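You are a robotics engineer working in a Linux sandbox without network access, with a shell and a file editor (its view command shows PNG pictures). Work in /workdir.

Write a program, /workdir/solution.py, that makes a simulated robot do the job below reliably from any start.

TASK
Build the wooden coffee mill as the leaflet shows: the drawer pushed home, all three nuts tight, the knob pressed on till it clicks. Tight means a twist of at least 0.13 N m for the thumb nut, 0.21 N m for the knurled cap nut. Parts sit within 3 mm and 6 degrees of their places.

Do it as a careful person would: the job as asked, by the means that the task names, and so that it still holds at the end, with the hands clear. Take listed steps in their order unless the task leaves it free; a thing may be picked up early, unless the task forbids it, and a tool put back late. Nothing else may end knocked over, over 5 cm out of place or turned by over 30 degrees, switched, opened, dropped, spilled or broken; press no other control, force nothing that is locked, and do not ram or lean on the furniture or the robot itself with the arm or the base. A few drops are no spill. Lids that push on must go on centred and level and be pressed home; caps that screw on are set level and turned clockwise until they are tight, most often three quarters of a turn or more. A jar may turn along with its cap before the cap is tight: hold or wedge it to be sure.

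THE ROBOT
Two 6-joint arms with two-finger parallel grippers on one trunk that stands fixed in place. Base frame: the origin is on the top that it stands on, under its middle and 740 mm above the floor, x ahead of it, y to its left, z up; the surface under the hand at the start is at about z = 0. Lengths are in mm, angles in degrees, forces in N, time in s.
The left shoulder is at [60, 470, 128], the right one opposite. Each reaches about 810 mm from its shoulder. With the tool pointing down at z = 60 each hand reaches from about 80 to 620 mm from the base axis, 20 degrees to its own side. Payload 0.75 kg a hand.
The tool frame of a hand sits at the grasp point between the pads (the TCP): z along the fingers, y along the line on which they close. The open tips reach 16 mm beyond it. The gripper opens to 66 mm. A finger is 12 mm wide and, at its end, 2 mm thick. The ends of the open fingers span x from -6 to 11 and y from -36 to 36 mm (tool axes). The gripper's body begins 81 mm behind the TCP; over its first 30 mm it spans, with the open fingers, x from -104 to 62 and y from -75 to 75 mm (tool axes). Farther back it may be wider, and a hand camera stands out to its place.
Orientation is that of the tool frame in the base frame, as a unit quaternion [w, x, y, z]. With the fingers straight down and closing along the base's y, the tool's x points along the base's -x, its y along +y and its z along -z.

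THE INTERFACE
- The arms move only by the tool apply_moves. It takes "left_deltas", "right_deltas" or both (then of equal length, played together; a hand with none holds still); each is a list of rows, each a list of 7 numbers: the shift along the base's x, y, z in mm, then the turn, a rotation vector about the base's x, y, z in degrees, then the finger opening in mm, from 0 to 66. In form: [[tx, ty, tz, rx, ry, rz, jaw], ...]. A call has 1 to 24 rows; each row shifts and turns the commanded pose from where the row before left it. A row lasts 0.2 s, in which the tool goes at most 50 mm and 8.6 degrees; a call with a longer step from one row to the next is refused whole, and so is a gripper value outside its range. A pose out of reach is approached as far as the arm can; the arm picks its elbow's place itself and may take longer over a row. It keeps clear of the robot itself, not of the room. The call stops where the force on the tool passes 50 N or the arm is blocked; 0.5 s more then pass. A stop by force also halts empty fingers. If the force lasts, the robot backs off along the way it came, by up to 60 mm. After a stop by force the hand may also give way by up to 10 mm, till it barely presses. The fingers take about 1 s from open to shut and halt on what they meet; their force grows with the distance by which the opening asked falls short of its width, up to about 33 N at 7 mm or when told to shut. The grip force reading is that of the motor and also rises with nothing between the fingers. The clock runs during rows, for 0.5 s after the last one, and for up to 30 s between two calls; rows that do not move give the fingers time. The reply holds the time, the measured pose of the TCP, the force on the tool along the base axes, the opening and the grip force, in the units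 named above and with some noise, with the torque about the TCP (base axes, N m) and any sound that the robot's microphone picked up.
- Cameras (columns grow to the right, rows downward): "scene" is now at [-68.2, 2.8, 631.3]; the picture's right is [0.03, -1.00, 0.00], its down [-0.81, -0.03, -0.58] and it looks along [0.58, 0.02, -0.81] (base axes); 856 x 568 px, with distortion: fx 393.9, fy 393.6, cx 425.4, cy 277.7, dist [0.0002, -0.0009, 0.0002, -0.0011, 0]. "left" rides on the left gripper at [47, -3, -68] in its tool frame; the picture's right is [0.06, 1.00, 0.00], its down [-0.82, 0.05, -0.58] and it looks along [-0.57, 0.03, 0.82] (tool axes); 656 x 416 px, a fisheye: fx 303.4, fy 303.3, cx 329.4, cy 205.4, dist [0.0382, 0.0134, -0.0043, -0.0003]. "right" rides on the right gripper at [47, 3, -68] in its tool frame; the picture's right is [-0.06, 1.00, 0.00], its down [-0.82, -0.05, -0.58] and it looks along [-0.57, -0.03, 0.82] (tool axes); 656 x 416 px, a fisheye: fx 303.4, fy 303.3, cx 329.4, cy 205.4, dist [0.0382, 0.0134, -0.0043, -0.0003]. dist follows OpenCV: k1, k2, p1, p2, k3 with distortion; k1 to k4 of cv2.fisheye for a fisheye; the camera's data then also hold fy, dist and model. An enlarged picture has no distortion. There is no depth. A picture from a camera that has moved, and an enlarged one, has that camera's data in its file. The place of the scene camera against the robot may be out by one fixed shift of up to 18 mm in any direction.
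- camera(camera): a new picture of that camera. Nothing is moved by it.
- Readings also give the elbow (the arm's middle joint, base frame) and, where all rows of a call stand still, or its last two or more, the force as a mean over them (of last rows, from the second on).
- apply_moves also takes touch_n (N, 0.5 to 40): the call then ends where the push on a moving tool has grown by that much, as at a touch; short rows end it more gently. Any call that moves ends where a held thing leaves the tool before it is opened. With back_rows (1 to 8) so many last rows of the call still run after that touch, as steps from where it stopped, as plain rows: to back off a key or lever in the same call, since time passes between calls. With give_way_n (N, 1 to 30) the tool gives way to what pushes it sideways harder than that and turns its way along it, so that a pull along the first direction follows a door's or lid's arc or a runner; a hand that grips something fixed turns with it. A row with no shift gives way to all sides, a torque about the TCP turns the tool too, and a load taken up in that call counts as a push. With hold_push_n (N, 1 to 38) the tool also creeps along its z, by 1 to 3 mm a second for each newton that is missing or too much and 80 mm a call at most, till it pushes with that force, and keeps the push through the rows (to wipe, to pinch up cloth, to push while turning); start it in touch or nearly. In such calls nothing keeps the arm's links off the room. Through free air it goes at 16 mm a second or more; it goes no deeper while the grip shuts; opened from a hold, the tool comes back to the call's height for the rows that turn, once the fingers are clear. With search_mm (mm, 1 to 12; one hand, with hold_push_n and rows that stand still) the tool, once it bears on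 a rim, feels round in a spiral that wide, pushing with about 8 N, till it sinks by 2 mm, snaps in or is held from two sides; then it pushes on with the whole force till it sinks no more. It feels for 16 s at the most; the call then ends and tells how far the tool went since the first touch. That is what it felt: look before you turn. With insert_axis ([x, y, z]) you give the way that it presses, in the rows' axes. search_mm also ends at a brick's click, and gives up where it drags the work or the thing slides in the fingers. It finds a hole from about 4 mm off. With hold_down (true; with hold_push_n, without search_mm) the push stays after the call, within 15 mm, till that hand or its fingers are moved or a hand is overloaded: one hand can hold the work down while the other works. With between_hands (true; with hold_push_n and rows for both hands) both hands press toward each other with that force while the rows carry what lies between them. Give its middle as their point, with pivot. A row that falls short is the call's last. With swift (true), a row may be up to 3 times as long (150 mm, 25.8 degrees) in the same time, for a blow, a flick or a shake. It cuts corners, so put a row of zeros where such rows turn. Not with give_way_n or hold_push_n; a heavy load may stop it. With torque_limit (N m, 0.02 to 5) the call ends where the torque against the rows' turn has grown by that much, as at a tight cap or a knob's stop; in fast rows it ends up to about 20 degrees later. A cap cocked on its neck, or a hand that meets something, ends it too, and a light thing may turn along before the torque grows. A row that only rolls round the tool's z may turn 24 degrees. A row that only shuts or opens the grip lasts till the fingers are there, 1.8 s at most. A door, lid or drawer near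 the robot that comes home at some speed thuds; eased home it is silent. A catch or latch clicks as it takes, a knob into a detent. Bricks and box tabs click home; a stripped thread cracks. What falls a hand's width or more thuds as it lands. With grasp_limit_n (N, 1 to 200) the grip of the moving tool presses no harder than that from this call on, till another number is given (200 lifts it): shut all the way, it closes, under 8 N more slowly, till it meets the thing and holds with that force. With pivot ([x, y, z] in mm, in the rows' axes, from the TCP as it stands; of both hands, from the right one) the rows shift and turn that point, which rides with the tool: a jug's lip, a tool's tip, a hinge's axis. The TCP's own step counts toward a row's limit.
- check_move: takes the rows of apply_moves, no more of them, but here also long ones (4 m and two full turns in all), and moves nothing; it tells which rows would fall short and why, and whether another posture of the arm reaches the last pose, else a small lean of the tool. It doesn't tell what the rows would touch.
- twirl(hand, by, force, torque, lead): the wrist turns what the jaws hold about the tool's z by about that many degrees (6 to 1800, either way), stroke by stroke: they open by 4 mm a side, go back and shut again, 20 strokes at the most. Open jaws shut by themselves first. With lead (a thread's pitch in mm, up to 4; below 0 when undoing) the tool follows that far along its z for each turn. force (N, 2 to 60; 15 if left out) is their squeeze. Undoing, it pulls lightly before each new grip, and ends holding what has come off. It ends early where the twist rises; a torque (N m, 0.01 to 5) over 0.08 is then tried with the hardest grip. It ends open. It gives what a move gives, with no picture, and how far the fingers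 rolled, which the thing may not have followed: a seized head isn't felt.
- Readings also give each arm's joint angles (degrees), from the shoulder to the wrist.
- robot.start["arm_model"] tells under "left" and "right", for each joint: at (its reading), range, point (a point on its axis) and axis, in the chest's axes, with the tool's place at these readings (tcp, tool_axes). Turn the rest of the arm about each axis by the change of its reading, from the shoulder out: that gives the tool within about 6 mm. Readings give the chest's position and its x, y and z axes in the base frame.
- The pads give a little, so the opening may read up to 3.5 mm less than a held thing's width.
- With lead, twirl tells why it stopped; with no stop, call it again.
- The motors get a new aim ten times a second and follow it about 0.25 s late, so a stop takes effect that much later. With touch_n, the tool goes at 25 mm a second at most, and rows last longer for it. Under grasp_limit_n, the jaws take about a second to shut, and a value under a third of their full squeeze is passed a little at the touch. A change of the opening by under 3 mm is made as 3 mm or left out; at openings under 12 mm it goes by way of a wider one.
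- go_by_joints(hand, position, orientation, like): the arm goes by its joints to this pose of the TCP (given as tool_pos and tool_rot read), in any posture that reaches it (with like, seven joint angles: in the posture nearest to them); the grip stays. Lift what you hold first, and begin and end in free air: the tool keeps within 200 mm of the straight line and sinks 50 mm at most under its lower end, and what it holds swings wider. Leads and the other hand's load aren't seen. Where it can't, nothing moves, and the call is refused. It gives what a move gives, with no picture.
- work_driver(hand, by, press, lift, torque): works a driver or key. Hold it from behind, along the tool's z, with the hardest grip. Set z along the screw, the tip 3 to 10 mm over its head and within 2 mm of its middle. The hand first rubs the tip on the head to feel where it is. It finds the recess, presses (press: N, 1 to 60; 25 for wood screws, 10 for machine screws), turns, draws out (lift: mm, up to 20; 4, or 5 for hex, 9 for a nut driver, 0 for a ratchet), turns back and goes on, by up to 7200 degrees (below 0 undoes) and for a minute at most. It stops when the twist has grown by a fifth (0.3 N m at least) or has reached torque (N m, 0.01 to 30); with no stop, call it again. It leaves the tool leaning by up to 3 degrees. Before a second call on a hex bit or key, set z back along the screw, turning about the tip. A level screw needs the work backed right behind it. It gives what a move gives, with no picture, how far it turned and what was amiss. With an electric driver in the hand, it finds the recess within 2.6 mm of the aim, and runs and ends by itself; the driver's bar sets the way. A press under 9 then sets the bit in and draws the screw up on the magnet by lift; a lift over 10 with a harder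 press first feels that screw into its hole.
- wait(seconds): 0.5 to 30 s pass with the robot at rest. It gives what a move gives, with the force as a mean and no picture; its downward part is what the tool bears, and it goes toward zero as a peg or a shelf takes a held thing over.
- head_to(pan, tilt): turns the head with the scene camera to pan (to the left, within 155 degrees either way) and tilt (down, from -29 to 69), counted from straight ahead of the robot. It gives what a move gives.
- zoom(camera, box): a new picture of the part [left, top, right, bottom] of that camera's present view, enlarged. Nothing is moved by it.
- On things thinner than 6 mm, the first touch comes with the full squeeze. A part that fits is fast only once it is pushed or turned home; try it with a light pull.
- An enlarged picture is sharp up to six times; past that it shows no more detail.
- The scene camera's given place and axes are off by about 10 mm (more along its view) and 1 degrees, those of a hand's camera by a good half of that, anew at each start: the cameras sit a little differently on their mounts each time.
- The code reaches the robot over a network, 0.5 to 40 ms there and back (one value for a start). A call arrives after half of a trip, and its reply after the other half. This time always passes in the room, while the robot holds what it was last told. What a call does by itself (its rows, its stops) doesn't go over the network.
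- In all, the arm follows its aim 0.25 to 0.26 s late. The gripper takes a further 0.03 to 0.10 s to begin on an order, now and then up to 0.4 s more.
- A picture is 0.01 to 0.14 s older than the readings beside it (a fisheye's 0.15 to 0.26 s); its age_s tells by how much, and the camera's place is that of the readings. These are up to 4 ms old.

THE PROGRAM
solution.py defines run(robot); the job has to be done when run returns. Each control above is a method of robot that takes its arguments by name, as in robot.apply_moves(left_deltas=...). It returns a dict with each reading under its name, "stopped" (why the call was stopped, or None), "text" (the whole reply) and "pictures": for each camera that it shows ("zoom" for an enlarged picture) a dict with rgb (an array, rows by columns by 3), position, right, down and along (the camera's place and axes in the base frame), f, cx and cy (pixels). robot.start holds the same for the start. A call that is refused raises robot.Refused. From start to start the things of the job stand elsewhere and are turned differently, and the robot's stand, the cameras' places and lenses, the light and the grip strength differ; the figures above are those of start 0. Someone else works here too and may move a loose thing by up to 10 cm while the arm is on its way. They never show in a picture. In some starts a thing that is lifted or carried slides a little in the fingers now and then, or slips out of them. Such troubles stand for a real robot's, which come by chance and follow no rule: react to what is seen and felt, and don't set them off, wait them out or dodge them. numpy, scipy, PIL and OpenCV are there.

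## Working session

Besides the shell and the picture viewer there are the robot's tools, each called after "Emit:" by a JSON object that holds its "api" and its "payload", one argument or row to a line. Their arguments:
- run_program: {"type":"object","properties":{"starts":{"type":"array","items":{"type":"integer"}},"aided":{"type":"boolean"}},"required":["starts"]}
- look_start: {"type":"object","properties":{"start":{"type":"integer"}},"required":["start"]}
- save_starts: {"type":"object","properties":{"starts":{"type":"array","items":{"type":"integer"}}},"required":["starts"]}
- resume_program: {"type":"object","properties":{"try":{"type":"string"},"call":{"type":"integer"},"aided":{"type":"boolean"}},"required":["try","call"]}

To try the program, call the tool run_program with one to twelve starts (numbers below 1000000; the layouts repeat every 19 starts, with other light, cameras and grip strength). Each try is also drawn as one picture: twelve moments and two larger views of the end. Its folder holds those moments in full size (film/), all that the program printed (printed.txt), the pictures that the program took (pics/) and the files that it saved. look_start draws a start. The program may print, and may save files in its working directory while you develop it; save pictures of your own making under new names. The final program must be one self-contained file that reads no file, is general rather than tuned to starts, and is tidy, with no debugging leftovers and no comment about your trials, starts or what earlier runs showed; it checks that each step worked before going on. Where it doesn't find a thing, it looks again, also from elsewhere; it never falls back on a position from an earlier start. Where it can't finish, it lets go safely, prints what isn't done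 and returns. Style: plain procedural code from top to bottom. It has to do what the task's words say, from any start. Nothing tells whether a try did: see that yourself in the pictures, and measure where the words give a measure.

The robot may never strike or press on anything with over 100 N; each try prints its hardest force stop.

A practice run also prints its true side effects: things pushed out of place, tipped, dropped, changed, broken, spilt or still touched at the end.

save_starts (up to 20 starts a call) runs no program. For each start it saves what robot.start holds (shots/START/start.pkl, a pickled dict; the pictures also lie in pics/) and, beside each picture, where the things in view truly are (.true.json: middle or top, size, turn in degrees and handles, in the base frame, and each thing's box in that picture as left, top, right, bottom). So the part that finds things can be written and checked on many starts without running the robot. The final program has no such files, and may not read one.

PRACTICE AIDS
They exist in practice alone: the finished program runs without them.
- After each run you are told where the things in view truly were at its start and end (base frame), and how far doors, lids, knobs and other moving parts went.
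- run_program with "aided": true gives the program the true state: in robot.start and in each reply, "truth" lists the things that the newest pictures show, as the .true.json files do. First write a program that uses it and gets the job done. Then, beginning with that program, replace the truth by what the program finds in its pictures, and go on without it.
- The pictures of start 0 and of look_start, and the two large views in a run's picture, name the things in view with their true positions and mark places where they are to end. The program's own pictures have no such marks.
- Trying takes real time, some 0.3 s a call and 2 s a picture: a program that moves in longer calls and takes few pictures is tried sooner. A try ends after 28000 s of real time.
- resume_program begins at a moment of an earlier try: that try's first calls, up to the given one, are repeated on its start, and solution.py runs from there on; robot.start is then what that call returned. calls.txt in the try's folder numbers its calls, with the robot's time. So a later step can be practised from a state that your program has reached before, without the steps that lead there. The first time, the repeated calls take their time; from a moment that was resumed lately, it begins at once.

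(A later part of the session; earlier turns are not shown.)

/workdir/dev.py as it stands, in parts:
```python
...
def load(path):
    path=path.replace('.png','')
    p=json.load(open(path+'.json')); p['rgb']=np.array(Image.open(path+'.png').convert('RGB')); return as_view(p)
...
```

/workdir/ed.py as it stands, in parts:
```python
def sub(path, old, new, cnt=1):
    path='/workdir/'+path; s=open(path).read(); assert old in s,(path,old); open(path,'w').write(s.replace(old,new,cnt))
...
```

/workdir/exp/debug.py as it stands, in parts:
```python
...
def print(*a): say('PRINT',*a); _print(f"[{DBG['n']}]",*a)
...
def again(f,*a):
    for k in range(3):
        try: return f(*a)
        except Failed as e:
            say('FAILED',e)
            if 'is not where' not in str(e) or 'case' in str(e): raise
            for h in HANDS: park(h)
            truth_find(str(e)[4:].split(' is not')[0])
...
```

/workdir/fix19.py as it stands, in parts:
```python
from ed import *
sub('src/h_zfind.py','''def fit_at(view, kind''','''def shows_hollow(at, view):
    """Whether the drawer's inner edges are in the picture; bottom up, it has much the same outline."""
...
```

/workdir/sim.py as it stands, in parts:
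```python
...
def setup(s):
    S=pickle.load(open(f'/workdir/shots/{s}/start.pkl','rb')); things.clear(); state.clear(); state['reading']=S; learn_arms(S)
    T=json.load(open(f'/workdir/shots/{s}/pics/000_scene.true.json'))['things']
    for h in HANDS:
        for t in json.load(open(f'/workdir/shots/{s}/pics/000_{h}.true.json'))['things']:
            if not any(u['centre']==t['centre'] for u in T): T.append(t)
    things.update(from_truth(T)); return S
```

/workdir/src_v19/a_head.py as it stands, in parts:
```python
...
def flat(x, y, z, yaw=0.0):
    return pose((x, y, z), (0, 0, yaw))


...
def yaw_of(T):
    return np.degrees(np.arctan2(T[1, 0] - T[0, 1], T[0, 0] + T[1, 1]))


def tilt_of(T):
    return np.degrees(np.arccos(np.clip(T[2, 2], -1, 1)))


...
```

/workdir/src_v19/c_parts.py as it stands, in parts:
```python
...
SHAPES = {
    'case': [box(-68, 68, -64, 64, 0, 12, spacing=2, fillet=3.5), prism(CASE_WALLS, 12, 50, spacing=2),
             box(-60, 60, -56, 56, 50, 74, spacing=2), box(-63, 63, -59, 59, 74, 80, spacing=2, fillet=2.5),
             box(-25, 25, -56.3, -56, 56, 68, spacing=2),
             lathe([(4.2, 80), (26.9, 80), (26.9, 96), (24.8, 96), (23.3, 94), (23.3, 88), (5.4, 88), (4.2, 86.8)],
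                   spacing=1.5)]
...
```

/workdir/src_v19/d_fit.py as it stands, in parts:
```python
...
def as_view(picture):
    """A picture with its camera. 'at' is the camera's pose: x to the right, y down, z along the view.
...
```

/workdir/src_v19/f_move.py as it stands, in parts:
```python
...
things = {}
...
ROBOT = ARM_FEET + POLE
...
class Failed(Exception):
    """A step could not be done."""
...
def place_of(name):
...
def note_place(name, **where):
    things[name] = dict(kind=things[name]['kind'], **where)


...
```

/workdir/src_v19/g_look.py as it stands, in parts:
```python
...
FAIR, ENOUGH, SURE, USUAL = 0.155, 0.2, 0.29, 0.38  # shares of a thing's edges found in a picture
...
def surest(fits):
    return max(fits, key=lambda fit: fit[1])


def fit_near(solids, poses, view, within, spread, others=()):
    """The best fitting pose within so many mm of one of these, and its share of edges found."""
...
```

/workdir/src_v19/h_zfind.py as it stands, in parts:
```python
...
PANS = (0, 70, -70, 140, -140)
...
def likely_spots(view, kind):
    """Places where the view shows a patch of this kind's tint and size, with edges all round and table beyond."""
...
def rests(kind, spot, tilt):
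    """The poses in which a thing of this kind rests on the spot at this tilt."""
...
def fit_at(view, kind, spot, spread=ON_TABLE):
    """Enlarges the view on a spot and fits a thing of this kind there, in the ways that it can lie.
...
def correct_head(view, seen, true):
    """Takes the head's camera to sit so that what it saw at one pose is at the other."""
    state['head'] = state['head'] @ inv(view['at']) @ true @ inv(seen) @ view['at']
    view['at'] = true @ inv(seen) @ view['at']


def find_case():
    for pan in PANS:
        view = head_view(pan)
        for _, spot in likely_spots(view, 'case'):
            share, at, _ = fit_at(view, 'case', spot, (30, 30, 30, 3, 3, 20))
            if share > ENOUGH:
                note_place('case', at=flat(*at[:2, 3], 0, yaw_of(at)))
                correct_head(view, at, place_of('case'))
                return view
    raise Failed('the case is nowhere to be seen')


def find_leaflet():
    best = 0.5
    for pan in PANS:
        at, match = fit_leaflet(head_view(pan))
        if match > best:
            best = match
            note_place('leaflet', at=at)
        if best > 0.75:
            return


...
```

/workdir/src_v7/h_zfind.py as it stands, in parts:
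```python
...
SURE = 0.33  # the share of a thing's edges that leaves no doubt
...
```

```bash
cd /workdir && cat src/g_look.py; P=runs/053_start111/pics; python3 mont.py m.png 5 380 $P/000_right.png $P/001_zoom.png $P/002_zoom.png $P/009_scene.png $P/010_zoom.png $P/0[2-6]*_zoom.png
```

```text
# ---------------------------------------------------------------- looking with the hands' cameras, and calibration

FAIR, ENOUGH, SURE, USUAL = 0.155, 0.2, 0.29, 0.38  # shares of a thing's edges found in a picture
ON_TABLE = (30, 30, 3, 0.6, 0.6, 20)  # how far a thing's six freedoms may lie from what is believed of it
ON_KNURLS = (30, 30, 3, 3, 3, 20)
FACETS = {'thumb nut': (0, 10, -10), 'cap nut': (0, 10, -10), 'wheel': (0, 12, -12)}  # yaws at which to seek the knurls


def zoom_in(whole, points, margin):
    """An enlarged picture that takes in these points and so many mm around them."""
    height, width = whole['rgb'].shape[:2]
    pixels = np.clip(project(whole, points), 0, [width, height])
    half = np.ptp(pixels, axis=0) / 2 + margin * pixels_per_mm(whole, points.mean(0))
    half = np.maximum(half, width / 13)
    middle = (pixels.min(0) + pixels.max(0)) / 2
    corners = np.clip([middle - half, middle + half], 0, [width, height])
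    picture = ask('zoom', camera=whole['camera'], box=[int(v) for v in corners.ravel()])['pictures']['zoom']
    return dict(as_view(picture), at=whole['at'], screens=whole['screens'], keen=whole['keen'])


def hand_view(hand, points=None, margin=10.0):
    """A picture from the hand's camera: enlarged on these points if they need less than the whole of it."""
    known = dict(camera=hand, at=tool_now(hand) @ state['mount'][hand], keen=state['keen'][hand],
                 screens=placed(pair(SCREENS, reading(hand, 'finger_gap')), tool_now(hand)))
    whole = dict(state['lens'][hand], **known)
    if points is None or np.ptp(np.clip(project(whole, points), 0, whole['rgb'].shape[1::-1]), axis=0).max() > 380:
        return dict(as_view(ask('camera', camera=hand)['pictures'][hand]), **known)
    return zoom_in(whole, points, margin)


def shifts_that_fit(solids, T, view, within, others, level):
    """The poses, shifted across the view by up to so many mm, at which the edges agree best with the picture.

    They keep their height if they are to stay level, or else their distance from the camera.
    """
    points, tangents = visible_edges(solids, T, view, others)
    if len(points) < 20:
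        return []
    centre = carry(T, points.mean(0))
    scale = pixels_per_mm(view, centre)
    blur = max(within / 25, size(points.std(0)) / 35, 0.3, 1 / scale)
    pixels, normals = edge_pixels(view, T, *(a[::len(points) // 200 + 1] for a in (points, tangents)))
    steps = np.arange(-within, within + 0.01, 1.5 * blur) * scale
    grid = np.stack(np.meshgrid(steps, steps), -1)
    score = agreement(view, pixels + grid[:, :, None], normals, blur * scale).mean(-1)
    peaks = np.argwhere(score == ndimage.maximum_filter(score, 5))
    peaks = peaks[np.argsort(-score[tuple(peaks.T)])][:3]
    rays = rays_through(view, project(view, centre) + grid[tuple(peaks.T)])
    sight = centre - view['at'][:3, 3]
    rays *= sight[2] / rays[:, 2:] if level and rays[:, 2].max() < -0.4 else size(sight)
    return [(score[tuple(peak)], pose(ray - sight) @ T, blur) for peak, ray in zip(peaks, rays)]


def spun(T, yaws):
    return [T @ flat(0, 0, 0, yaw) for yaw in yaws]


def surest(fits):
    return max(fits, key=lambda fit: fit[1])


def fit_near(solids, poses, view, within, spread, others=()):
    """The best fitting pose within so many mm of one of these, and its share of edges found."""
    level = spread[0] > 3 * spread[2]
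    starts = [start for T in poses for start in shifts_that_fit(solids, T, view, within, others, level)]
    starts.sort(key=lambda start: -start[0])
    starts = [(start, wide * blur) for score, start, blur in starts[:4] if score > 0.7 * starts[0][0] for wide in (3, 1.3)]
    fits = []
    for start, reach in starts + [(poses[0], 1.2)]:
        fine = max(0.3, 2.5 / pixels_per_mm(view, start[:3, 3]))
        fits.append(refine(solids, start, [view], spread, others, np.geomspace(max(reach, fine), fine, 5)))
    return surest(fits)


def fit_among(solids, poses, view, blur, spread, others=()):
    """The best fitting pose near one of these, which lie about twice the blur apart, and its share of edges found."""
    scale, scores = pixels_per_mm(view, poses[0][:3, 3]), []
    for T in poses:
        points, tangents = visible_edges(solids, T, view, others)
        scores.append(agreement(view, *edge_pixels(view, T, points, tangents), blur * scale).sum() / (len(points) + 60)
                      if len(points) else 0)
    fine = max(0.3, 2.5 / scale)
    reaches = np.geomspace(max(2 * blur, fine), fine, 5)
    return surest(refine(solids, poses[i], [view], spread, others, reaches) for i in np.argsort(scores)[-4:])


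def calibrate_mount(hand, picture):
    """Finds where the hand's camera truly sits, from how it sees the open fingers."""
    state['lens'][hand] = whole = as_view(picture)
    whole['at'] = inv(arm_pose(hand, angles_now(hand))) @ whole['at']
    edges = [straight_edge(*((ends + Y * reading(hand, 'finger_gap') / 2) * [1, side, 1]), X, -X, 0, 0.7)
             for ends in FINGER_EDGES for side in (-1, 1)]
    fingers = [dict(plain(box(0, 1, 0, 1, 900, 901)), edges=np.vstack(edges))]
    points, tangents = (a[::4] for a in visible_edges(fingers, np.eye(4), whole))
    shifts = np.stack(np.meshgrid(*[np.arange(-18, 18.1, 1.5)] * 3), -1).reshape(-1, 1, 3)
    score = agreement(whole, *edge_pixels(whole, np.eye(4), points + shifts, tangents), 2.8).mean(1)
    spread = (20, 20, 20, 1, 1, 1)
    fits = [refine(fingers, pose(shifts[i, 0]), [whole], spread, (), (3, 2, 1.3, 0.8, 0.6)) for i in np.argsort(-score)[:4]]
    T = surest(fits)[0]
    close = dict(as_view(ask('zoom', camera=hand, box=[165, 86, 495, 416])['pictures']['zoom']), at=whole['at'])
    T = refine(fingers, T, [whole, close], spread, (), (0.8, 0.5, 0.4))[0]
    state['mount'][hand] = inv(T) @ whole['at']


def look_poses(hand, point, far, count, pitches, suits):
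    """Free and reachable poses, as unlike each other as can be, from which the hand's camera sees this point."""
    toward = bearing(point - state['shoulder'][hand])
    poses = []
    for farther in (0, 60, 120):
        seen = state['mount'][hand][:3, 3] + (far + farther) * unit([-0.33, 0, 1])
        for pitch in pitches:
            for yaw in (0, -40, 40, -85, 85):
                for lean in (0, -15, 15):
                    poses.append(pointing(point, toward + yaw, pitch) @ pose(turn=(lean, 0, 0)) @ pose(-seen))
    poses = np.array(poses)
    angles = angles_for(hand, poses)
    good = within_reach(angles) & (angles[:, 2] > 35)
    good[good] = clearance(hand_solids(66), poses[good], obstacles(hand), 45.0) > 44
    good &= forearm_room(hand, poses, obstacles(hand), 30.0) > 29
    good[good] = [suits(camera) for camera in poses[good] @ state['mount'][hand]]
    poses, angles, chosen = poses[good], angles[good] * [2, 1, 1, 1, 1, 0.4], [0]
    while len(chosen) < min(count, len(poses)):
        chosen.append(np.linalg.norm(angles[:, None] - angles[chosen], axis=-1).min(1).argmax())
    return poses[chosen] if len(poses) else []


def lookouts(point, far=220, count=3, pitches=(0, 15, 30, 45), hand=None, suits=lambda camera: True):
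    """Takes a hand, by default the nearer, to one pose after another from which its camera sees this point."""
    for hand in [hand] if hand else [nearer_hand(point), other(nearer_hand(point))]:
        park(other(hand))
        for T in look_poses(hand, point, far, count, pitches, suits):
            try:
                travel(hand, T)
            except Failed:
                continue
            if state['jaw'][hand] < 66:
                set_jaw(hand, 66)
            yield hand
            count -= 1
        if not count:
            return


def solve_offsets(sightings):
    """The joints' offsets and the case's place that best explain all the sightings of the case."""
    def misses(x):
        offsets = dict(zip(HANDS, x[:18].reshape(2, 9)))
        errors = np.array([arm_pose(hand, angles, offsets[hand]) @ seen for hand, angles, seen in sightings])
        errors = inv(flat(x[18], x[19], 80, x[20])) @ errors @ pose(80 * Z)
        return np.r_[(x[:18].reshape(2, 9) / [2, 2, 2, 2, 2, 2, 2, 2, 10]).ravel(), errors[:, :3, 3].ravel() / 0.6,
                     Rotation.from_matrix(errors[:, :3, :3]).as_rotvec(degrees=True).ravel() / 0.15]

    case = place_of('case')
    first = np.r_[state['offsets']['left'], state['offsets']['right'], case[:2, 3], yaw_of(case)]
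    x = optimize.least_squares(misses, first, loss='soft_l1', max_nfev=40).x
    state['offsets'] = dict(zip(HANDS, x[:18].reshape(2, 9)))
    note_place('case', at=flat(x[18], x[19], 0, x[20]))


def shows_front(view, at):
    """How much speaks for the drawer's opening being where it would be with the case at this pose."""
    points, tangents = visible_edges(SHAPES['case'], at, view)
    front = (np.abs(points[:, 0]) < 32) & (points[:, 1] < 0) & (np.abs(points[:, 2] - 42) < 28)
    pixels, normals = edge_pixels(view, at, points[front], tangents[front])
    return (agreement(view, pixels, normals, 0.8 * pixels_per_mm(view, at[:3, 3])) - 0.55).sum()


def calibrate_arms():
    """Looks at the case from several sides: that shows its front, how the readings are off, and how keen the cameras are."""
    sightings, front = [], 0.0
    for hand in HANDS:
        shares = []
        for _ in lookouts(carry(place_of('case'), 70 * Z), 230, 7, hand=hand):
            view = hand_view(hand, dots_of('case'), 15 if shares else 45)
            at, share = fit_near(SHAPES['case'], spun(place_of('case'), [0] if shares else [0, -6, 6]), view,
                                 25 if shares else 70, (30, 30, 30, 5, 5, 5), solids_around('case') + ROBOT)
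            if share > ENOUGH:
                shares.append(share)
                front += shows_front(view, at) - shows_front(view, at @ flat(0, 0, 0, 180))
                sightings.append((hand, angles_now(hand), inv(tool_now(hand)) @ at))
                solve_offsets(sightings)
        if len(shares) < 2:
            raise Failed(f'the {hand} hand does not get to see the case')
        state['keen'][hand] = min(1.0, state['keen'][hand] * np.median(shares) / USUAL)
        say('KEEN', hand, state['keen'][hand], 'front', front)
    if front < 0:
        note_place('case', at=place_of('case') @ flat(0, 0, 0, 180))
```

View /workdir/m.png

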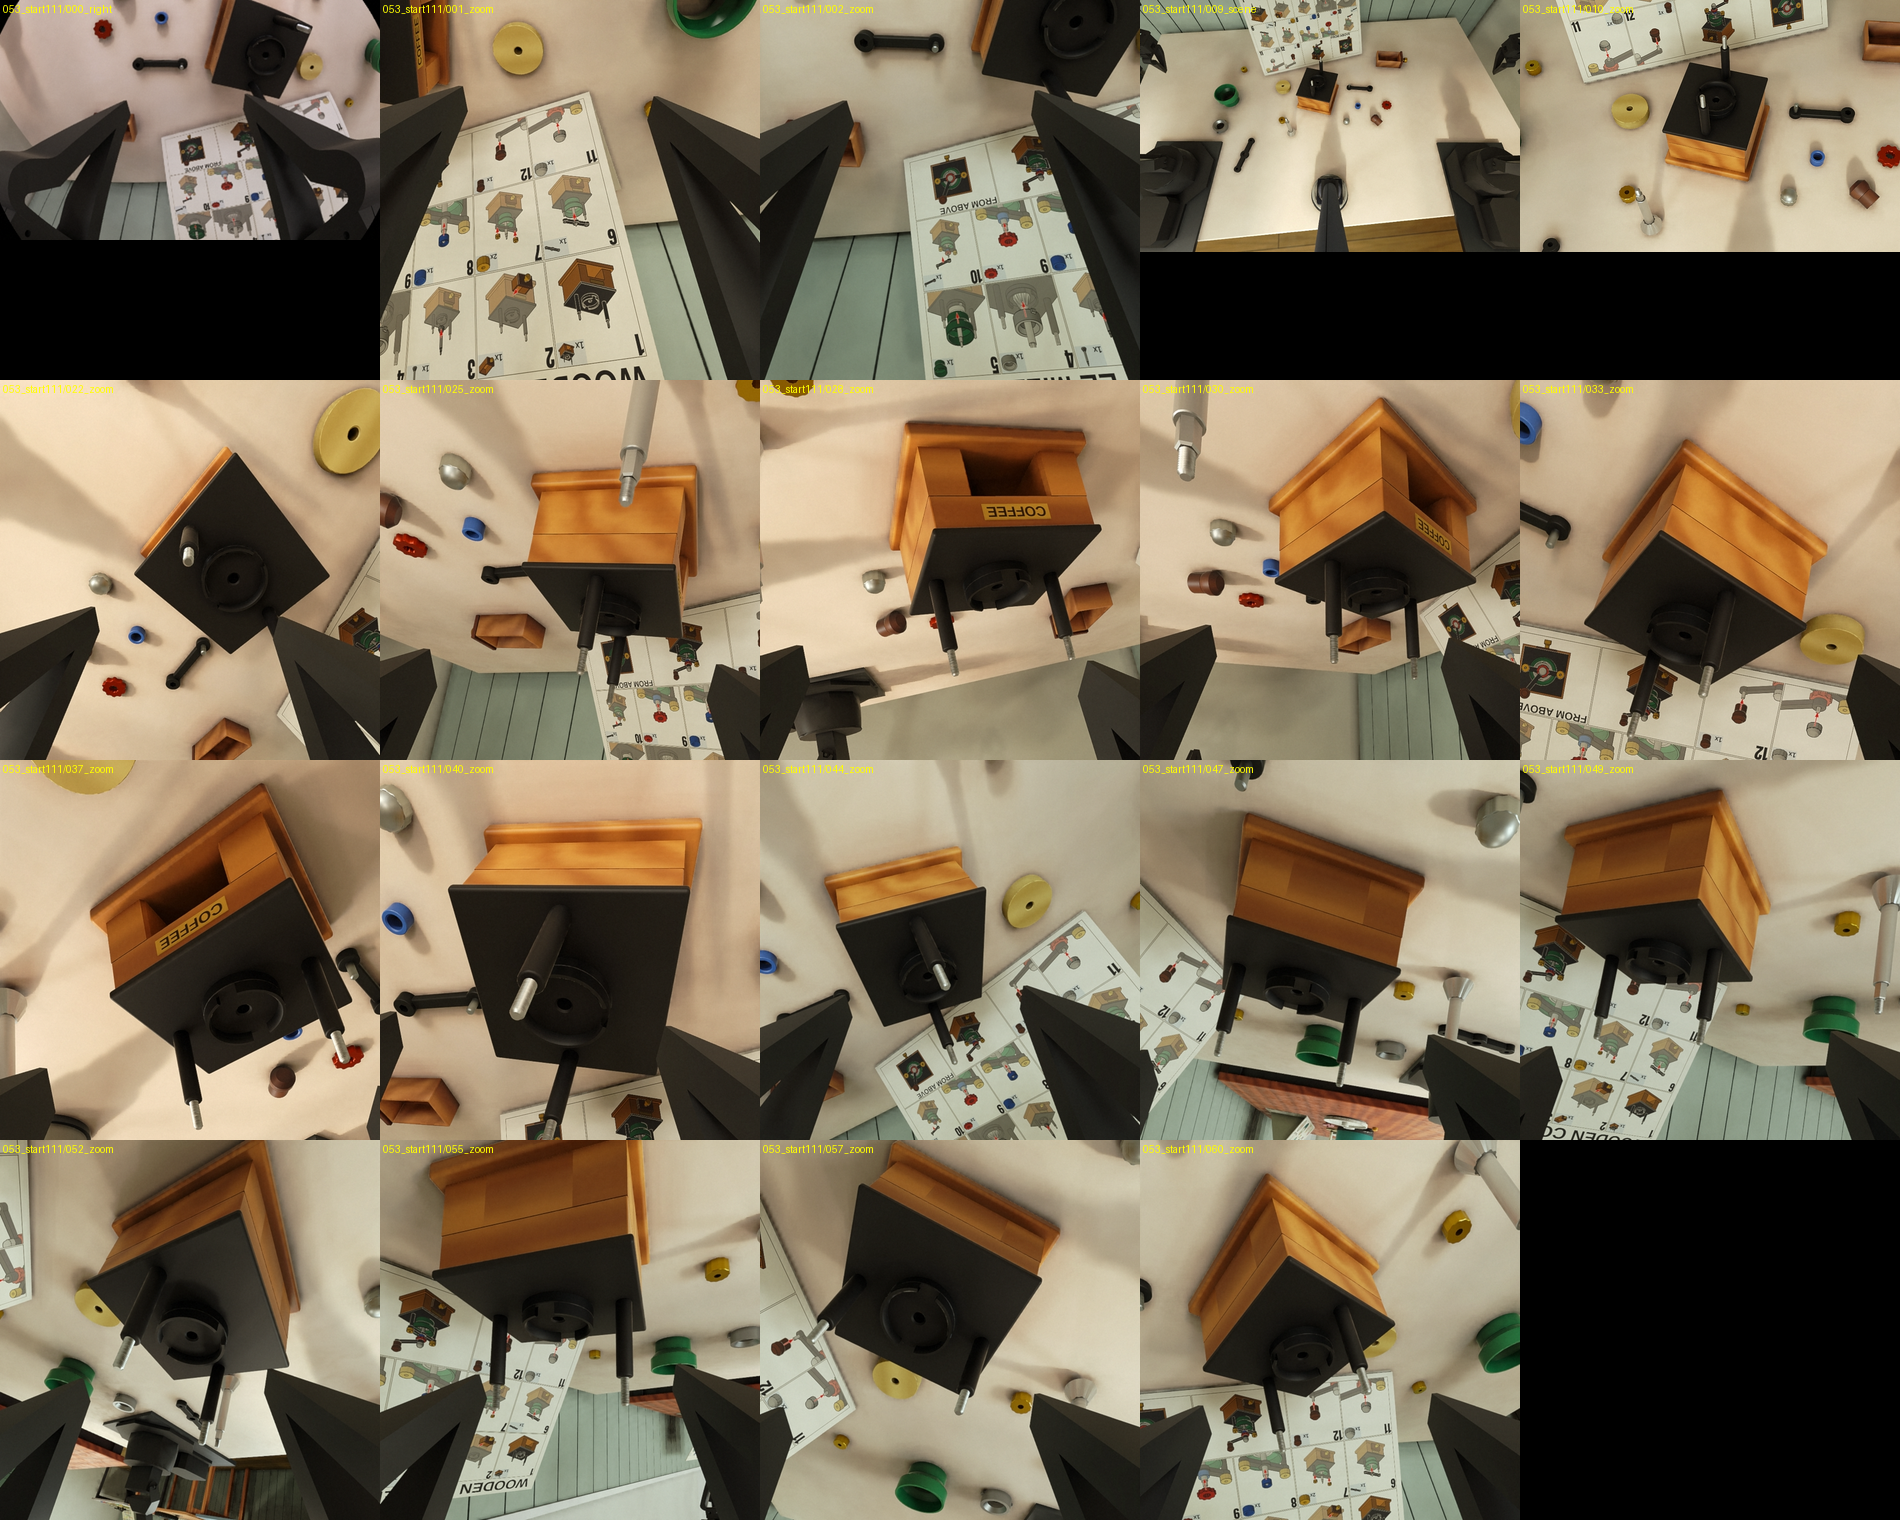

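```bash
cd /workdir && cat exp/full.py; ls exp; cat > exp/surv_only.py <<'P'
def build(): pass
P
./build.sh exp/debug.py exp/full.py exp/surv_only.py && python3 chk.py; cat src/d_fit.py; grep -n "keen" src/*.py | grep -v "d_fit\|g_look"
```

```text
_run=run
def run(robot):
  try: _run(robot)
  except Exception:
    import traceback; print(traceback.format_exc()[-700:])
  finally: checkpoint(); dump()
_survey=survey
def survey():
    _survey()
    if 'mill case' not in DBG['truth']: return
    TR=from_truth(DBG['truths']); K=TR['case']['at']@inv(place_of('case')); out=[]
    for n,t in things.items():
        if 'at' not in t: out.append(n+' MISSING'); continue
        mid=all_dots(shape_of(n)).mean(0); e=min([size(carry(v['at'],mid)-carry(t['at'],mid)) for v in TR.values() if v['kind']==t['kind']] or [-1])
        if e>6: out.append(f'{n} {e:.0f}')
    print('survey off:',out,'case',gap(TR['case']['at'],place_of('case'))[[0,1,5]],round(time.time()-DBG['t0']),'s')
_ask2=ask
def ask(control,**k):
    r=_ask2(control,**k); tr=r.get('truth')
    c=isinstance(tr,list) and next((t for t in tr if t['name']=='mill case'),None)
    if c:
        for t in tr:
            p=carry(inv(flat(*c['centre'],c['yaw'])),np.array(t['centre'])); n=TRUE[t['name']]
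            DBG.setdefault('rel',{})[n+('+-'[int(p[0]<0)] if n=='thumb nut' else '')]=(p,wrap(t['yaw']-c['yaw']),t['tilt'],DBG['n'])
    return r
_dump=dump
def dump():
    want={'shaft':(0,0,58),'ring':(0,0,19.5),'hopper':(0,0,27),'bridge':(0,0,63),'collar':(0,0,74.3),'wheel':(0,0,85),'crank':(20,34.5,103),'thumb nut+':(50,0,74),'thumb nut-':(-50,0,74),'cap nut':(0,0,113.4),'knob':(40,69.3,118.6),'drawer':(0,-24,-46)}
    R=DBG.get('rel',{}); out=[]
    for n,w in want.items():
        if n in R:
            p,yaw,tilt,k=R[n]; e=size(p-w); a=wrap(yaw,180) if n in('ring','bridge','drawer') else wrap(yaw-60) if n=='crank' else 0
            if e>1.7 or abs(a)>4.5 or tilt>3 or n=='drawer': out.append(f'{n} {(p-w).round(1)} yaw {a:.1f} tilt {tilt} @{k}')
    if R: print('END',*out)
    _dump()
base.py
debug.py
e10.py
e11.py
e12.py
e13.py
e14.py
e15.py
e16.py
e17.py
e18.py
e19.py
e2.py
e20.py
e21.py
e22.py
e23.py
e24.py
e25.py
e3.py
e30.py
e33.py
e4.py
e5.py
e6.py
e60.py
e7.py
e8.py
e9.py
full.py
odd.py
res.py
2797 solution.py
unused ['finger_solids', 'finger_screen', 'Image', 'begin', 'restore', 'again']

# ---------------------------------------------------------------- pictures, and fitting solids to their edges

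def as_view(picture):
    """A picture with its camera. 'at' is the camera's pose: x to the right, y down, z along the view.

    'keen' is how well the camera shows edges, against a good one.
    """
    at = pose(picture['position'])
    at[:3, :3] = Rotation.from_matrix(np.array([picture[k] for k in ('right', 'down', 'along')]).T).as_matrix()
    rgb = np.asarray(picture['rgb'])
    return dict(at=at, rgb=rgb, tone=np.sqrt(rgb.astype(np.float32) + 4), f=picture['f'],
                centre=np.array([picture['cx'], picture['cy']]), layers={}, screens=[], keen=1.0,
                fisheye=picture['dist'] if picture.get('model') == 'fisheye' else None)


def project(view, points):
    p = carry(inv(view['at']), points)
    if view['fisheye'] is None:
        return p[..., :2] / np.maximum(p[..., 2:], 1e-3) * view['f'] + view['centre']
    r = np.hypot(p[..., :1], p[..., 1:2]) + 1e-9
    a = np.minimum(np.arctan2(r, p[..., 2:]), 1.5)
    return p[..., :2] / r * a * np.polyval(list(view['fisheye'])[::-1] + [1], a * a) * view['f'] + view['centre']


def rays_through(view, pixels):
    """The directions in which these pixels look."""
    p = (np.asarray(pixels, float) - view['centre']) / view['f']
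    if view['fisheye'] is not None:
        a = r = np.linalg.norm(p, axis=-1, keepdims=True) + 1e-9
        for _ in range(5):
            a = r / np.polyval(list(view['fisheye'])[::-1] + [1], a * a)
        p = p / r * np.tan(np.minimum(a, 1.5))
    return unit(np.concatenate([p, np.ones_like(p[..., :1])], -1)) @ view['at'][:3, :3].T


def in_frame(view, pixels, margin=3):
    height, width = view['rgb'].shape[:2]
    inside = (pixels > margin).all(-1) & (pixels < np.array([width, height]) - 1 - margin).all(-1)
    if view['fisheye'] is not None:
        inside &= np.linalg.norm(pixels - view['centre'], axis=-1) < 335
    return inside


def pixels_per_mm(view, point):
    across = unit(np.cross(point - view['at'][:3, 3], view['at'][:3, 1]))
    return size(project(view, point + across) - project(view, point))


def sample(image, pixels):
    """The image's values at these places."""
    places = pixels.reshape(-1, 2).astype(np.float32)
    padded = np.zeros((len(places) // 1024 + 1, 1024, 2), np.float32)
    padded.reshape(-1, 2)[:len(places)] = places
    values = cv2.remap(image, padded, None, cv2.INTER_LINEAR, borderMode=cv2.BORDER_REPLICATE)
    return values.reshape(padded.size // 2, -1)[:len(places)].reshape(pixels.shape[:-1] + image.shape[2:])


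def edge_layer(view, blur):
    """Per pixel, at this blur: the edge's strength and its doubled direction, and the strength of mere grain."""
    blur = 2 ** (round(2 * np.log2(max(blur, 1.0))) / 2)
    if blur not in view['layers']:
        soft = cv2.GaussianBlur(view['tone'], (0, 0), blur)
        gx, gy = (cv2.Sobel(soft, cv2.CV_32F, dx, 1 - dx, ksize=1) * (blur * 1.25) for dx in (1, 0))
        xx, yy, xy = (gx * gx).mean(2), (gy * gy).mean(2), (gx * gy).mean(2)
        grain = max(0.12, 3.0 * float(np.sqrt(np.percentile((xx + yy)[::3, ::3], 35))))
        view['layers'][blur] = np.dstack([xx + yy, xx - yy, 2 * xy]), grain
    return view['layers'][blur]


def visible_edges(solids, T, view, others=()):
    """Edge points and tangents, in the solids' own frame, that this view shows when they stand at T."""
    eye = view['at'][:3, 3]
    corners, points, tangents, shows = edge_points(solids, carry(inv(T), eye))
    keep = np.flatnonzero(shows & in_frame(view, project(view, carry(T, points))))
    keep = keep[~hidden(placed(solids, T) + list(others) + view['screens'], carry(T, corners[keep]), eye)]
    return points[keep], tangents[keep]


def edge_pixels(view, T, points, tangents):
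    pixels = project(view, carry(T, points))
    along = unit(project(view, carry(T, points + 0.1 * tangents)) - pixels)
    return pixels, np.stack([-along[..., 1], along[..., 0]], -1)


def across(values, normals):
    """From edge_layer's values: the squared strength across the normals less that along the edge."""
    nx, ny = normals[..., 0], normals[..., 1]
    return values[..., 1] * (nx * nx - ny * ny) + values[..., 2] * 2 * nx * ny


def agreement(view, pixels, normals, blur):
    """Near 1 where the picture has an edge of the expected direction, about 0 in clutter or on a blank."""
    layer, grain = edge_layer(view, blur)
    values = sample(layer, pixels)
    return across(values, normals) / (values[..., 0] + 4 * grain ** 2) * in_frame(view, pixels, 0)


def nearest_edges(view, pixels, normals, reach):
    """How far along each normal the likeliest edge lies, and how much it counts."""
    layer, grain = edge_layer(view, reach / 6)
    steps = np.linspace(-1, 1, 25) * max(reach, 3.0)
    values = sample(layer, pixels[:, None] + steps[:, None] * normals[:, None])
    strength = np.sqrt(np.maximum(across(values, normals[:, None]), 0))
    before, middle, after = strength[:, :-2], strength[:, 1:-1], strength[:, 2:]
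    clear = middle ** 2 / (values[:, 1:-1, 0] + grain ** 2)
    merit = ((middle >= before) & (middle > after)) * clear * middle ** 0.3 * np.exp(-2 * (steps[1:-1] / steps[-1]) ** 2)
    pick = np.arange(len(pixels)), merit.argmax(1)
    between = (after[pick] - before[pick]) / (2 * (2 * middle[pick] - before[pick] - after[pick]) + 1e-9)
    weight = (merit[pick] > 0) * clear[pick] ** 2 * middle[pick] / (middle[pick] + 3 * grain)
    return steps[1:-1][pick[1]] + np.clip(between, -1, 1) * (steps[1] - steps[0]), weight


def refine(solids, T, views, spread, others=(), reaches=(2.5, 1.6, 1.0, 0.6, 0.4)):
    """Moves T until the solids' edges lie on the pictures' edges.

    spread says how far each of the six freedoms may lie from T; reaches are the search widths in mm.
    Returns the pose and the share of edge points that found an edge; it is low if those all run one way.
    """
    guess, stiff = T, np.diag(1 / np.array(spread, float) ** 2)
    for reach in reaches:
        edges = [visible_edges(solids, T, view, others) for view in views]
        for _ in range(3):
            found = []
            for view, (points, tangents) in zip(views, edges):
                if len(points):
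                    scale = pixels_per_mm(view, carry(T, points.mean(0)))
                    pixels, normals = edge_pixels(view, T, points, tangents)
                    miss, weight = nearest_edges(view, pixels, normals, reach * scale)
                    moved = [project(view, carry(nudge(T, 0.01 * step), points)) - pixels for step in np.eye(6)]
                    found.append(((np.array(moved) * normals).sum(2).T / 0.01, miss, weight,
                                  np.full(len(miss), max(reach * scale, 3.0) / 3), normals))
            if not found:
                return T, 0.0
            rows, misses, weights, widths, normals = map(np.concatenate, zip(*found))
            step = np.zeros(6)
            for _ in range(4):
                trust = weights / (1 + ((misses - rows @ step) / widths) ** 2) ** 2
                weighted = rows.T * trust / (2 * widths) ** 2
                step = np.linalg.solve(weighted @ rows + stiff, weighted @ misses + stiff @ gap(T, guess))
            T = nudge(T, step)
    share = np.sqrt(abs(np.linalg.det(normals.T * trust @ normals)) / max(np.linalg.det(normals.T @ normals), 100))
    return T, share / views[0]['keen']

src/e_arm.py:25:    state.update(shoulder={}, offsets={}, command={}, slack={}, jaw={}, lens={}, mount={}, keen={})
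src/e_arm.py:32:        state['jaw'][hand], state['keen'][hand] = 66.0, 0.9
```

Emit:
{"api": "run_program", "payload": {
  "starts": [111],
  "aided": true
}}

```text
start 111: the program ran to its end; ended at 132 s after 71 calls; force stops 0; side effects: none; picture: runs/054_start111/film.png
truly, at the start (base frame, mm): mill case middle [355.0, 43.0, 69.0], turned 166.0 degrees; burr shaft middle [202.0, 132.0, 47.0], turned 45.0 degrees; ring burr middle [224.0, 380.0, 1.0], turned 76.0 degrees; mill hopper middle [339.0, 373.0, 16.0], turned 13.0 degrees; bearing bridge middle [123.0, 278.0, -4.0], turned 164.0 degrees; nylon collar middle [312.0, -103.0, -2.0], turned -41.0 degrees; notched wheel middle [317.0, -211.0, -4.0], turned 7.0 degrees; mill crank middle [394.0, -115.0, 4.0], turned 86.0 degrees; mill drawer middle [530.0, -255.0, 11.0], turned -4.0 degrees; thumb nut middle [250.0, 170.0, -2.0], turned 70.0 degrees; thumb nut middle [483.0, 349.0, -2.0], turned -139.0 degrees; knurled cap nut middle [247.0, -59.0, 1.0], turned -133.0 degrees; crank knob middle [249.0, -164.0, 5.0], turned -136.0 degrees; shaft block middle [395.0, 181.0, -1.0], turned -85.0 degrees; leaflet middle [608.0, 91.0, 124.0], turned -73.0 degrees
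truly, at the end (base frame, mm): mill case middle [355.0, 43.0, 69.0], turned 166.0 degrees; burr shaft middle [202.0, 132.0, 47.0], turned 45.0 degrees; ring burr middle [224.0, 380.0, 1.0], turned 76.0 degrees; mill hopper middle [339.0, 373.0, 16.0], turned 13.0 degrees; bearing bridge middle [123.0, 278.0, -4.0], turned 164.0 degrees; nylon collar middle [312.0, -103.0, -2.0], turned -41.0 degrees; notched wheel middle [317.0, -211.0, -4.0], turned 7.0 degrees; mill crank middle [394.0, -115.0, 4.0], turned 86.0 degrees; mill drawer middle [530.0, -255.0, 11.0], turned -4.0 degrees; thumb nut middle [250.0, 170.0, -2.0], turned 70.0 degrees; thumb nut middle [483.0, 349.0, -2.0], turned -139.0 degrees; knurled cap nut middle [247.0, -59.0, 1.0], turned -133.0 degrees; crank knob middle [249.0, -164.0, 5.0], turned -136.0 degrees; shaft block middle [395.0, 181.0, -1.0], turned -85.0 degrees
[71] survey off: ['leaflet 16', 'drawer 10', 'hopper 15', 'bridge 15', 'crank 10', 'wheel 12', 'collar 12', 'thumb nut 1 13', 'thumb nut 2 12', 'knob 12', 'ring 14', 'shaft 13', 'block 12', 'cap nut 12'] case [4.44 2.14 0.49] 159 s
[71] The mill is built.
[71] END shaft [170.  -49.3 -80. ] yaw 0.0 tilt 0 @71 ring [ 208.6 -295.3  -87.5] yaw -90.0 tilt 0 @71 hopper [  95.4 -316.3  -80. ] yaw 0.0 tilt 0 @71 bridge [ 282.  -171.9 -136. ] yaw -2.0 tilt 0 @71 collar [   6.4  152.1 -145.3] yaw 0.0 tilt 0 @71 wheel [ -24.6  255.6 -158. ] yaw 0.0 tilt 0 @71 crank [ -96.1  109.4 -168. ] yaw -140.0 tilt 0 @71 thumb nut+ [  82.6  -97.8 -145. ] yaw 0.0 tilt 0 @71 thumb nut- [  -0.2 -327.9 -145. ] yaw 0.0 tilt 0 @71 cap nut [  80.1  125.1 -181.4] yaw 0.0 tilt 0 @71 knob [  12.8  157.2 -182.6] yaw 0.0 tilt 82 @71 drawer [-241.9  270.8  -12. ] yaw 10.0 tilt 0 @71
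[71] real time 159 {'camera': (5, 6), 'go_by_joints': (2, 1), 'zoom': (38, 52), 'head_to': (5, 7), 'apply_moves': (21, 46)} began 10:12:51
```

```bash
cd /workdir && grep -v "  move" runs/054_start111/log.txt | head -50 | cut -c1-170; cut -c1-60 runs/054_start111/calls.txt | head -24 | tr '\n' ';'; cat lv.py; grep -h "survey off" runs/047*/printed.txt | cut -c1-200
```

```text
[9] fit case share 0.19 moved [ 20.31 -12.    -3.76   6.02   3.27 166.06] 2.6s
[9] FIT_AT scene case [300.  45.] 0.19 [320.31  33.    -3.76] 5
[10] fit case share 0.04 moved [ 45.63  44.73  49.01  -1.57  -0.59 149.1 ] 2.6s
[10] FIT_AT scene case [ 87.5 235. ] 0.03 [133.13 279.73  49.01] 1
[11] fit case share 0.05 moved [-30.44   1.54 -15.68  -0.74   1.61 153.57] 2.6s
[11] FIT_AT scene case [200. 315.] 0.05 [169.56 316.54 -15.68] 1
[12] fit case share 0.06 moved [  34.13   47.42   23.11   -2.25   -1.54 -143.46] 2.5s
[12] FIT_AT scene case [392.5 587.5] 0.03 [426.63 634.92  23.11] 2
[15] fit case share 0.45 moved [ 51.7  -19.85 -26.15   0.48   1.18 165.44] 2.5s
[15] FIT_AT scene case [292.5  55. ] 0.43 [344.2   35.15 -26.15] 1
[19] fit case share 0.50 moved [ 12.98  10.03 -10.38   0.34  -0.08   5.07] 0.7s
[21] fit case share 0.42 moved [-0.44  3.34 -7.1  -2.72  2.3  -1.09] 0.5s
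[23] fit case share 0.43 moved [ 2.64 -0.02  1.57  0.09 -0.34  0.03] 0.4s
[25] fit case share 0.45 moved [ 0.73 -0.24  0.1   0.11 -0.07 -0.02] 0.4s
[27] fit case share 0.45 moved [-0.96  0.36 -0.19 -0.36 -0.1  -0.01] 0.4s
[30] fit case share 0.49 moved [ 0.72 -1.05  0.    0.25 -0.45  0.12] 0.4s
[32] fit case share 0.44 moved [-0.13  0.32 -0.33  0.2   0.03 -0.05] 0.5s
[32] KEEN left 1.0 front 169.83283414444864
[35] fit case share 0.43 moved [-10.97 -14.74 -10.63  -0.97   3.55  -1.54] 0.7s
[37] fit case share 0.43 moved [-6.52  5.72 -2.58  0.03  0.11  1.52] 0.4s
[39] fit case share 0.48 moved [-1.93  2.51  3.02  0.02  0.16 -0.09] 0.4s
[42] fit case share 0.46 moved [ 0.06  0.42 -0.4   0.33 -0.22 -0.  ] 0.4s
[44] fit case share 0.44 moved [ 1.06 -0.41  0.54 -0.03 -0.09 -0.17] 0.4s
[46] fit case share 0.48 moved [-1.67  0.13 -0.23  0.2   0.71  0.17] 0.4s
[49] fit case share 0.43 moved [-0.27  0.41 -1.58  0.01 -0.16 -0.03] 0.4s
[49] KEEN right 1.0 front 402.9483338714952
[55] fit drawer share 0.57 moved [13.26 -8.57 -3.16 -0.03 -0.19 -3.57] 1.4s
[55] FIT_AT scene drawer [ 517.5 -255. ] 0.53 [ 530.76 -295.52   -3.16] 0
[56] fit hopper share 0.53 moved [-8.1   9.09  1.35 -0.06 -0.02  0.47] 0.3s
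[56] FIT_AT scene hopper [337.5 352.5] 0.52 [329.4  361.59   1.35] 0
[57] fit bridge share 0.58 moved [ -6.65   0.02   0.31   0.28   0.09 165.09] 0.7s
[57] FIT_AT scene bridge [122.5 265. ] 0.58 [115.87 264.99   0.31] 0
[58] fit crank share 0.07 moved [-29.56  -5.05   0.12   0.02   0.02  -9.61] 1.3s
[58] fit crank share 0.07 moved [30.18 10.33 -0.73  0.02  0.14 -6.15] 1.1s
[58] fit crank share 0.05 moved [-33.6   -6.58   0.21   0.01  -0.08  -1.83] 1.0s
[58] fit crank share 0.04 moved [-36.58 -12.25  -0.07  -0.01   0.    -9.44] 1.0s
[58] FIT_AT scene crank [222.5 365. ] 0.07 [153.46 359.98   0.12] 0
[59] fit crank share 0.59 moved [ 43.52 -31.82  -0.63   0.07   0.15  86.27] 1.2s
[59] FIT_AT scene crank [ 385.  -132.5] 0.58 [ 389.04 -164.29   -0.63] 0
[60] fit wheel share 0.39 moved [-0.4   0.02 -2.04  0.07  0.06  2.83] 0.3s
[60] FIT_AT scene wheel [ 317.5 -222.5] 0.38 [ 317.1  -222.48   -2.04] 0
[61] fit collar share 0.54 moved [ 0.5  -1.24  1.78 -0.1  -0.07 -2.85] 0.2s
[61] FIT_AT scene collar [ 307.5 -112.5] 0.53 [ 308.01 -113.72    1.78] 0
[62] fit thumb nut share 0.51 moved [ 1.91  3.27 -0.62 -0.02 -0.02 21.5 ] 0.3s
[62] FIT_AT scene thumb nut [242.5 155. ] 0.51 [244.41 158.27  -0.62] 0
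[63] fit thumb nut share 0.56 moved [-7.75 -4.39 -0.55 -0.1   0.06 22.35] 0.3s
[63] FIT_AT scene thumb nut [482.5 345. ] 0.56 [474.75 340.61  -0.55] 0
[64] fit knob share 0.51 moved [ -33.26  -21.88   -3.99    0.71    0.3  -135.34] 0.5s
[64] FIT_AT scene knob [ 250.  -167.5] 0.46 [ 235.52 -189.35    8.2 ] 82
[65] fit ring share 0.04 moved [-9.78 -7.99 -0.15  0.02  0.01 91.46] 0.7s
1 0.9 s zoom;2 1.8 s zoom;3 2.6 s go_by_joints;4 3.3 s go_by_joints;5 5.6 s apply_moves;6 9.2 s apply_moves;7 10.2 s head_to;8 10.2 s camera;9 10.6 s zoom;10 13.2 s zoom;11 15.9 s zoom;12 18.5 s zoom;13 22.9 s head_to;14 22.9 s camera;15 23.3 s zoom;16 27.7 s head_to;17 27.7 s camera;18 32.6 s apply_moves;19 32.6 s zoom;20 36.5 s apply_moves;21 36.6 s zoom;22 41.0 s apply_moves;23 41.1 s zoom;24 43.9 s apply_moves;# lv.py run n1 n2 ... : draws logged views with their fits
exec(open('dev.py').read())
run=sys.argv[1]; ns=[int(a) for a in sys.argv[2:] if a.isdigit()]; raw='raw' in sys.argv
L=logof(run); ims=[]
for v in L['views']:
    if v['n'] in ns:
        V=logview(v); items=[] if raw else [(SHAPES.get(k,SHAPES['case']),T) for k,T,s,T0 in v['fits']]
        im=draw(V,items,k=max(1,900/V['rgb'].shape[1])); cv2.putText(im,str(v['n']),(5,25),0,.8,(255,255,0),2); ims.append(im)
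c=1 if len(ims)==1 else 2 if len(ims)<=6 else 3
tile(ims,cols=c,w=1000 if c==1 else 800 if c==2 else 600)
[75] survey off: ['leaflet 7'] case [-2.07  1.09 -0.07] 722 s
[86] survey off: ['case 7', 'leaflet 14', 'drawer 9', 'hopper 7', 'crank 7', 'wheel 8', 'collar 7', 'thumb nut 1 7', 'thumb nut 2 7', 'knob 8', 'shaft 8', 'block 8', 'cap nut 7'] case [-6.93 -2.16 -0.
[70] survey off: ['leaflet 9'] case [-4.39  0.57 -0.57] 691 s
[162] survey off: ['leaflet 25', 'hopper 6'] case [-1.33 -0.25  0.84] 1528 s
[67] survey off: ['leaflet 10', 'hopper 7', 'thumb nut 1 7', 'ring 6'] case [-2.49  4.23  0.19] 636 s
[71] survey off: ['leaflet 7'] case [ 3.9  -1.3  -0.44] 307 s
[113] survey off: ['leaflet 12', 'hopper 7', 'ring 6'] case [-0.09  2.61  0.36] 1011 s
[73] survey off: ['leaflet 9'] case [-1.18 -0.37 -0.42] 663 s
[72] survey off: ['leaflet 15', 'drawer 7', 'hopper 7', 'crank 6', 'wheel 7', 'collar 8', 'thumb nut 1 6', 'thumb nut 2 7', 'shaft 7', 'block 8'] case [-5.44 -2.05 -0.59] 712 s
[78] survey off: ['drawer 11', 'crank 7', 'wheel 8', 'knob 9'] case [4.43 1.92 0.47] 725 s
[202] survey off: ['case 7', 'drawer 9', 'hopper 8', 'bridge 7', 'crank 8', 'wheel 9', 'collar 6', 'thumb nut 1 8', 'thumb nut 2 8', 'knob 7', 'ring 397', 'shaft 8', 'block 6', 'cap nut 7'] case [ 6.4
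[69] survey off: ['leaflet 8'] case [-0.03  0.08 -0.23] 576 s
```

```bash
cd /workdir && cat > an61.py <<'P'
exec(open('sim.py').read())
def say(*a): pass
from PIL import Image
def pic(p):
    d=json.load(open(p+'.json')); d['rgb']=np.array(Image.open(p+'.png').convert('RGB')); return d
setup(1007+16); things.clear()
P='runs/053_start111/pics/'
print({k:v for k,v in pic(P+'010_zoom').items() if k!='rgb'})
v=as_view(pic(P+'010_zoom'))
for spot in ((300,45,0),(297.5,45,0),(295,47.5,0),(302.5,45,0),(330,40,0)):
    at,s=fit_near(SHAPES['case'],rests('case',np.array(spot,float),0),v,54.8,(30,30,30,3,3,20),ROBOT)
    print(spot,round(s,3),at[:3,3].round(),round(yaw_of(at)),round(tilt_of(at)))
P
python3 an61.py; for f in runs/0[34]*/log.txt; do grep "FIT_AT scene case" $f | sed 's/.*case \[[^]]*\] //' | awk '{printf "%s ", $1}'; echo -n "| "; done | tr -s '| ' | fold -w 200; sed -n 15,40p src/e_arm.py
```

```text
{'position': [-83.4, -0.1, 617.5], 'right': [-0.0015, -1.0, 0.0], 'down': [-0.8982, 0.0014, -0.4397], 'along': [0.4397, -0.0007, -0.8982], 'f': 1135.0, 'cx': 506.2, 'cy': 455.0, 'age_s': 0.043}
(300, 45, 0) 0.193 [322.  32.  -4.] 166 4
(297.5, 45, 0) 0.194 [323.  32.  -4.] 166 4
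(295, 47.5, 0) 0.198 [320.  39.  27.] -14 3
(302.5, 45, 0) 0.204 [326.  31.  -4.] 76 1
(330, 40, 0) 0.416 [346.  39. -30.] 165 1
0.39 | 0.37 | 0.42 | 0.48 | 0.42 | 0.41 | 0.43 | 0.50 | 0.41 | 0.40 | 0.48 | 0.44 | 0.40 | 0.39 | 0.39 | 0.45 | 0.37 | 0.38 | | 0.43 | 0.43 | 0.49 | 0.48 | 0.44 | 0.38 | 0.35 | 0.36 | 0.40 | 0.38 | 0.
39 | 0.37 | 0.44 | 0.42 | 0.42 | 0.37 | 0.40 | 0.41 | 0.34 | 0.37 | 0.46 | 0.40 | 0.36 | 0.40 | 0.37 | 0.41 | 0.46 | 0.40 | 0.42 | 0.41 | 0.43 | 0.35 | 0.45 | 0.45 | 0.44 | 0.49 | 0.44 | 0.40 | 0.39 |
 0.43 | 0.39 | 0.41 | 0.38 | 0.44 | 0.46 | 0.48 | 0.37 | 0.35 | | 0.48 | 0.39 | 0.46 | 0.45 | 0.32 | 0.34 | 0.37 | 0.41 | 0.45 | 0.44 | 0.39 | 0.37 | 0.31 | 0.34 | 0.44 | 0.39 | 0.44 | 0.43 | 0.40 | 0
.41 | 0.40 | 0.44 | 0.41 | 0.39 | 0.42 | 0.43 | 0.40 | 0.36 | 0.42 | 0.41 | 0.42 | 0.43 | 0.39 | 0.35 | 0.42 | 0.40 | | 0.42 | 0.44 | 0.39 | 0.42 | 0.41 | 0.42 | 0.44 | 0.39 | 0.42 | 0.41 | 0.36 | 0.4
1 | 0.42 | 0.36 | 0.43 | 0.37 | 0.38 | 0.36 | 0.46 | 0.43 | 0.35 | 0.45 | | |     sounds = ''.join(line for line in reply['text'].split('\n') if 'heard' in line)
    state['clicked'] |= 'snap' in sounds or 'click' in sounds
    return reply


def reading(hand, name):
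    return state['reading'][f'{hand}_{name}']


def learn_arms(start):
    state.update(shoulder={}, offsets={}, command={}, slack={}, jaw={}, lens={}, mount={}, keen={})
    for hand in HANDS:
        model = start['arm_model'][hand]
        shoulder, elbow, wrist, tool = np.array([model['point'][i] for i in (1, 3, 5)] + [model['tcp']])
        state['links'] = size(elbow - shoulder), size(wrist - elbow), size(tool - wrist)
        state['shoulder'][hand] = shoulder + start['chest position']
        state['offsets'][hand] = np.zeros(9)  # of the six joints, and of the shoulder's place
        state['jaw'][hand], state['keen'][hand] = 66.0, 0.9


def euler(axes, angles):
    angles = np.stack(angles, -1)
    matrices = Rotation.from_euler(axes, angles.reshape(-1, len(axes)), degrees=True).as_matrix()
    return matrices.reshape(angles.shape[:-1] + (3, 3))
```

```bash
cd /workdir && python3 - <<'P'
from ed import sub
s=open('src/h_zfind.py').read()
old=s[s.index('def find_case():'):s.index('def find_leaflet():')]
new='''def case_fits():
    """Fits of the case in the head's views. A doubtful one may be shifted or a quarter turn off, so it is made again."""
    for view in map(head_view, PANS):
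        for _, spot in likely_spots(view, 'case'):
            for _ in range(3):
                share, at, _ = fit_at(view, 'case', spot, (30, 30, 30, 3, 3, 20))
                yield at, share, view
                if share < FAIR / 2:
                    break
                spot = at[:3, 3]


def find_case():
    fits = [(None, ENOUGH, None)]
    for fit in case_fits():
        fits.append(fit)
        if fit[1] > SURE:
            break
    at, _, view = surest(fits)
    if at is None:
        raise Failed('the case is nowhere to be seen')
    note_place('case', at=flat(*at[:2, 3], 0, yaw_of(at)))
    correct_head(view, at, place_of('case'))
    return view


'''
sub('src/h_zfind.py',old,new)
P
./final.sh; ls runs/053_start108/pics | grep -c png; ls runs/053_start108/pics | grep png | sed -n 60,140p | tr '\n' ' '
```

```text
2650 lines; longest 130
unused ['finger_solids', 'finger_screen', 'run']
412
1014_zoom.png 1015_right.png 1018_left.png 101_right.png 1026_zoom.png 1027_right.png 102_zoom.png 1032_zoom.png 1033_right.png 1038_zoom.png 1039_right.png 1044_zoom.png 1045_right.png 104_right.png 1051_zoom.png 1052_right.png 1058_zoom.png 1059_right.png 105_zoom.png 1068_zoom.png 1069_right.png 1076_zoom.png 1077_right.png 1079_zoom.png 107_right.png 1080_right.png 108_zoom.png 1098_right.png 1101_zoom.png 1102_right.png 1104_zoom.png 1105_right.png 1107_zoom.png 1109_zoom.png 1116_zoom.png 1119_zoom.png 1122_zoom.png 1128_zoom.png 112_left.png 1134_right.png 1136_right.png 1138_zoom.png 1139_right.png 113_zoom.png 1151_right.png 1153_zoom.png 1154_right.png 1169_right.png 1171_zoom.png 1172_right.png 117_right.png 1182_right.png 1184_zoom.png 1185_right.png 1187_zoom.png 1188_right.png 118_zoom.png 119_zoom.png 120_zoom.png 121_zoom.png 124_right.png 125_zoom.png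 127_right.png 128_zoom.png 129_zoom.png 130_zoom.png 131_zoom.png 133_zoom.png 136_scene.png 137_zoom.png 138_zoom.png 139_zoom.png 140_zoom.png 141_zoom.png 144_left.png 145_zoom.png 147_left.png 148_zoom.png 152_scene.png 153_zoom.png 154_zoom.png 
```

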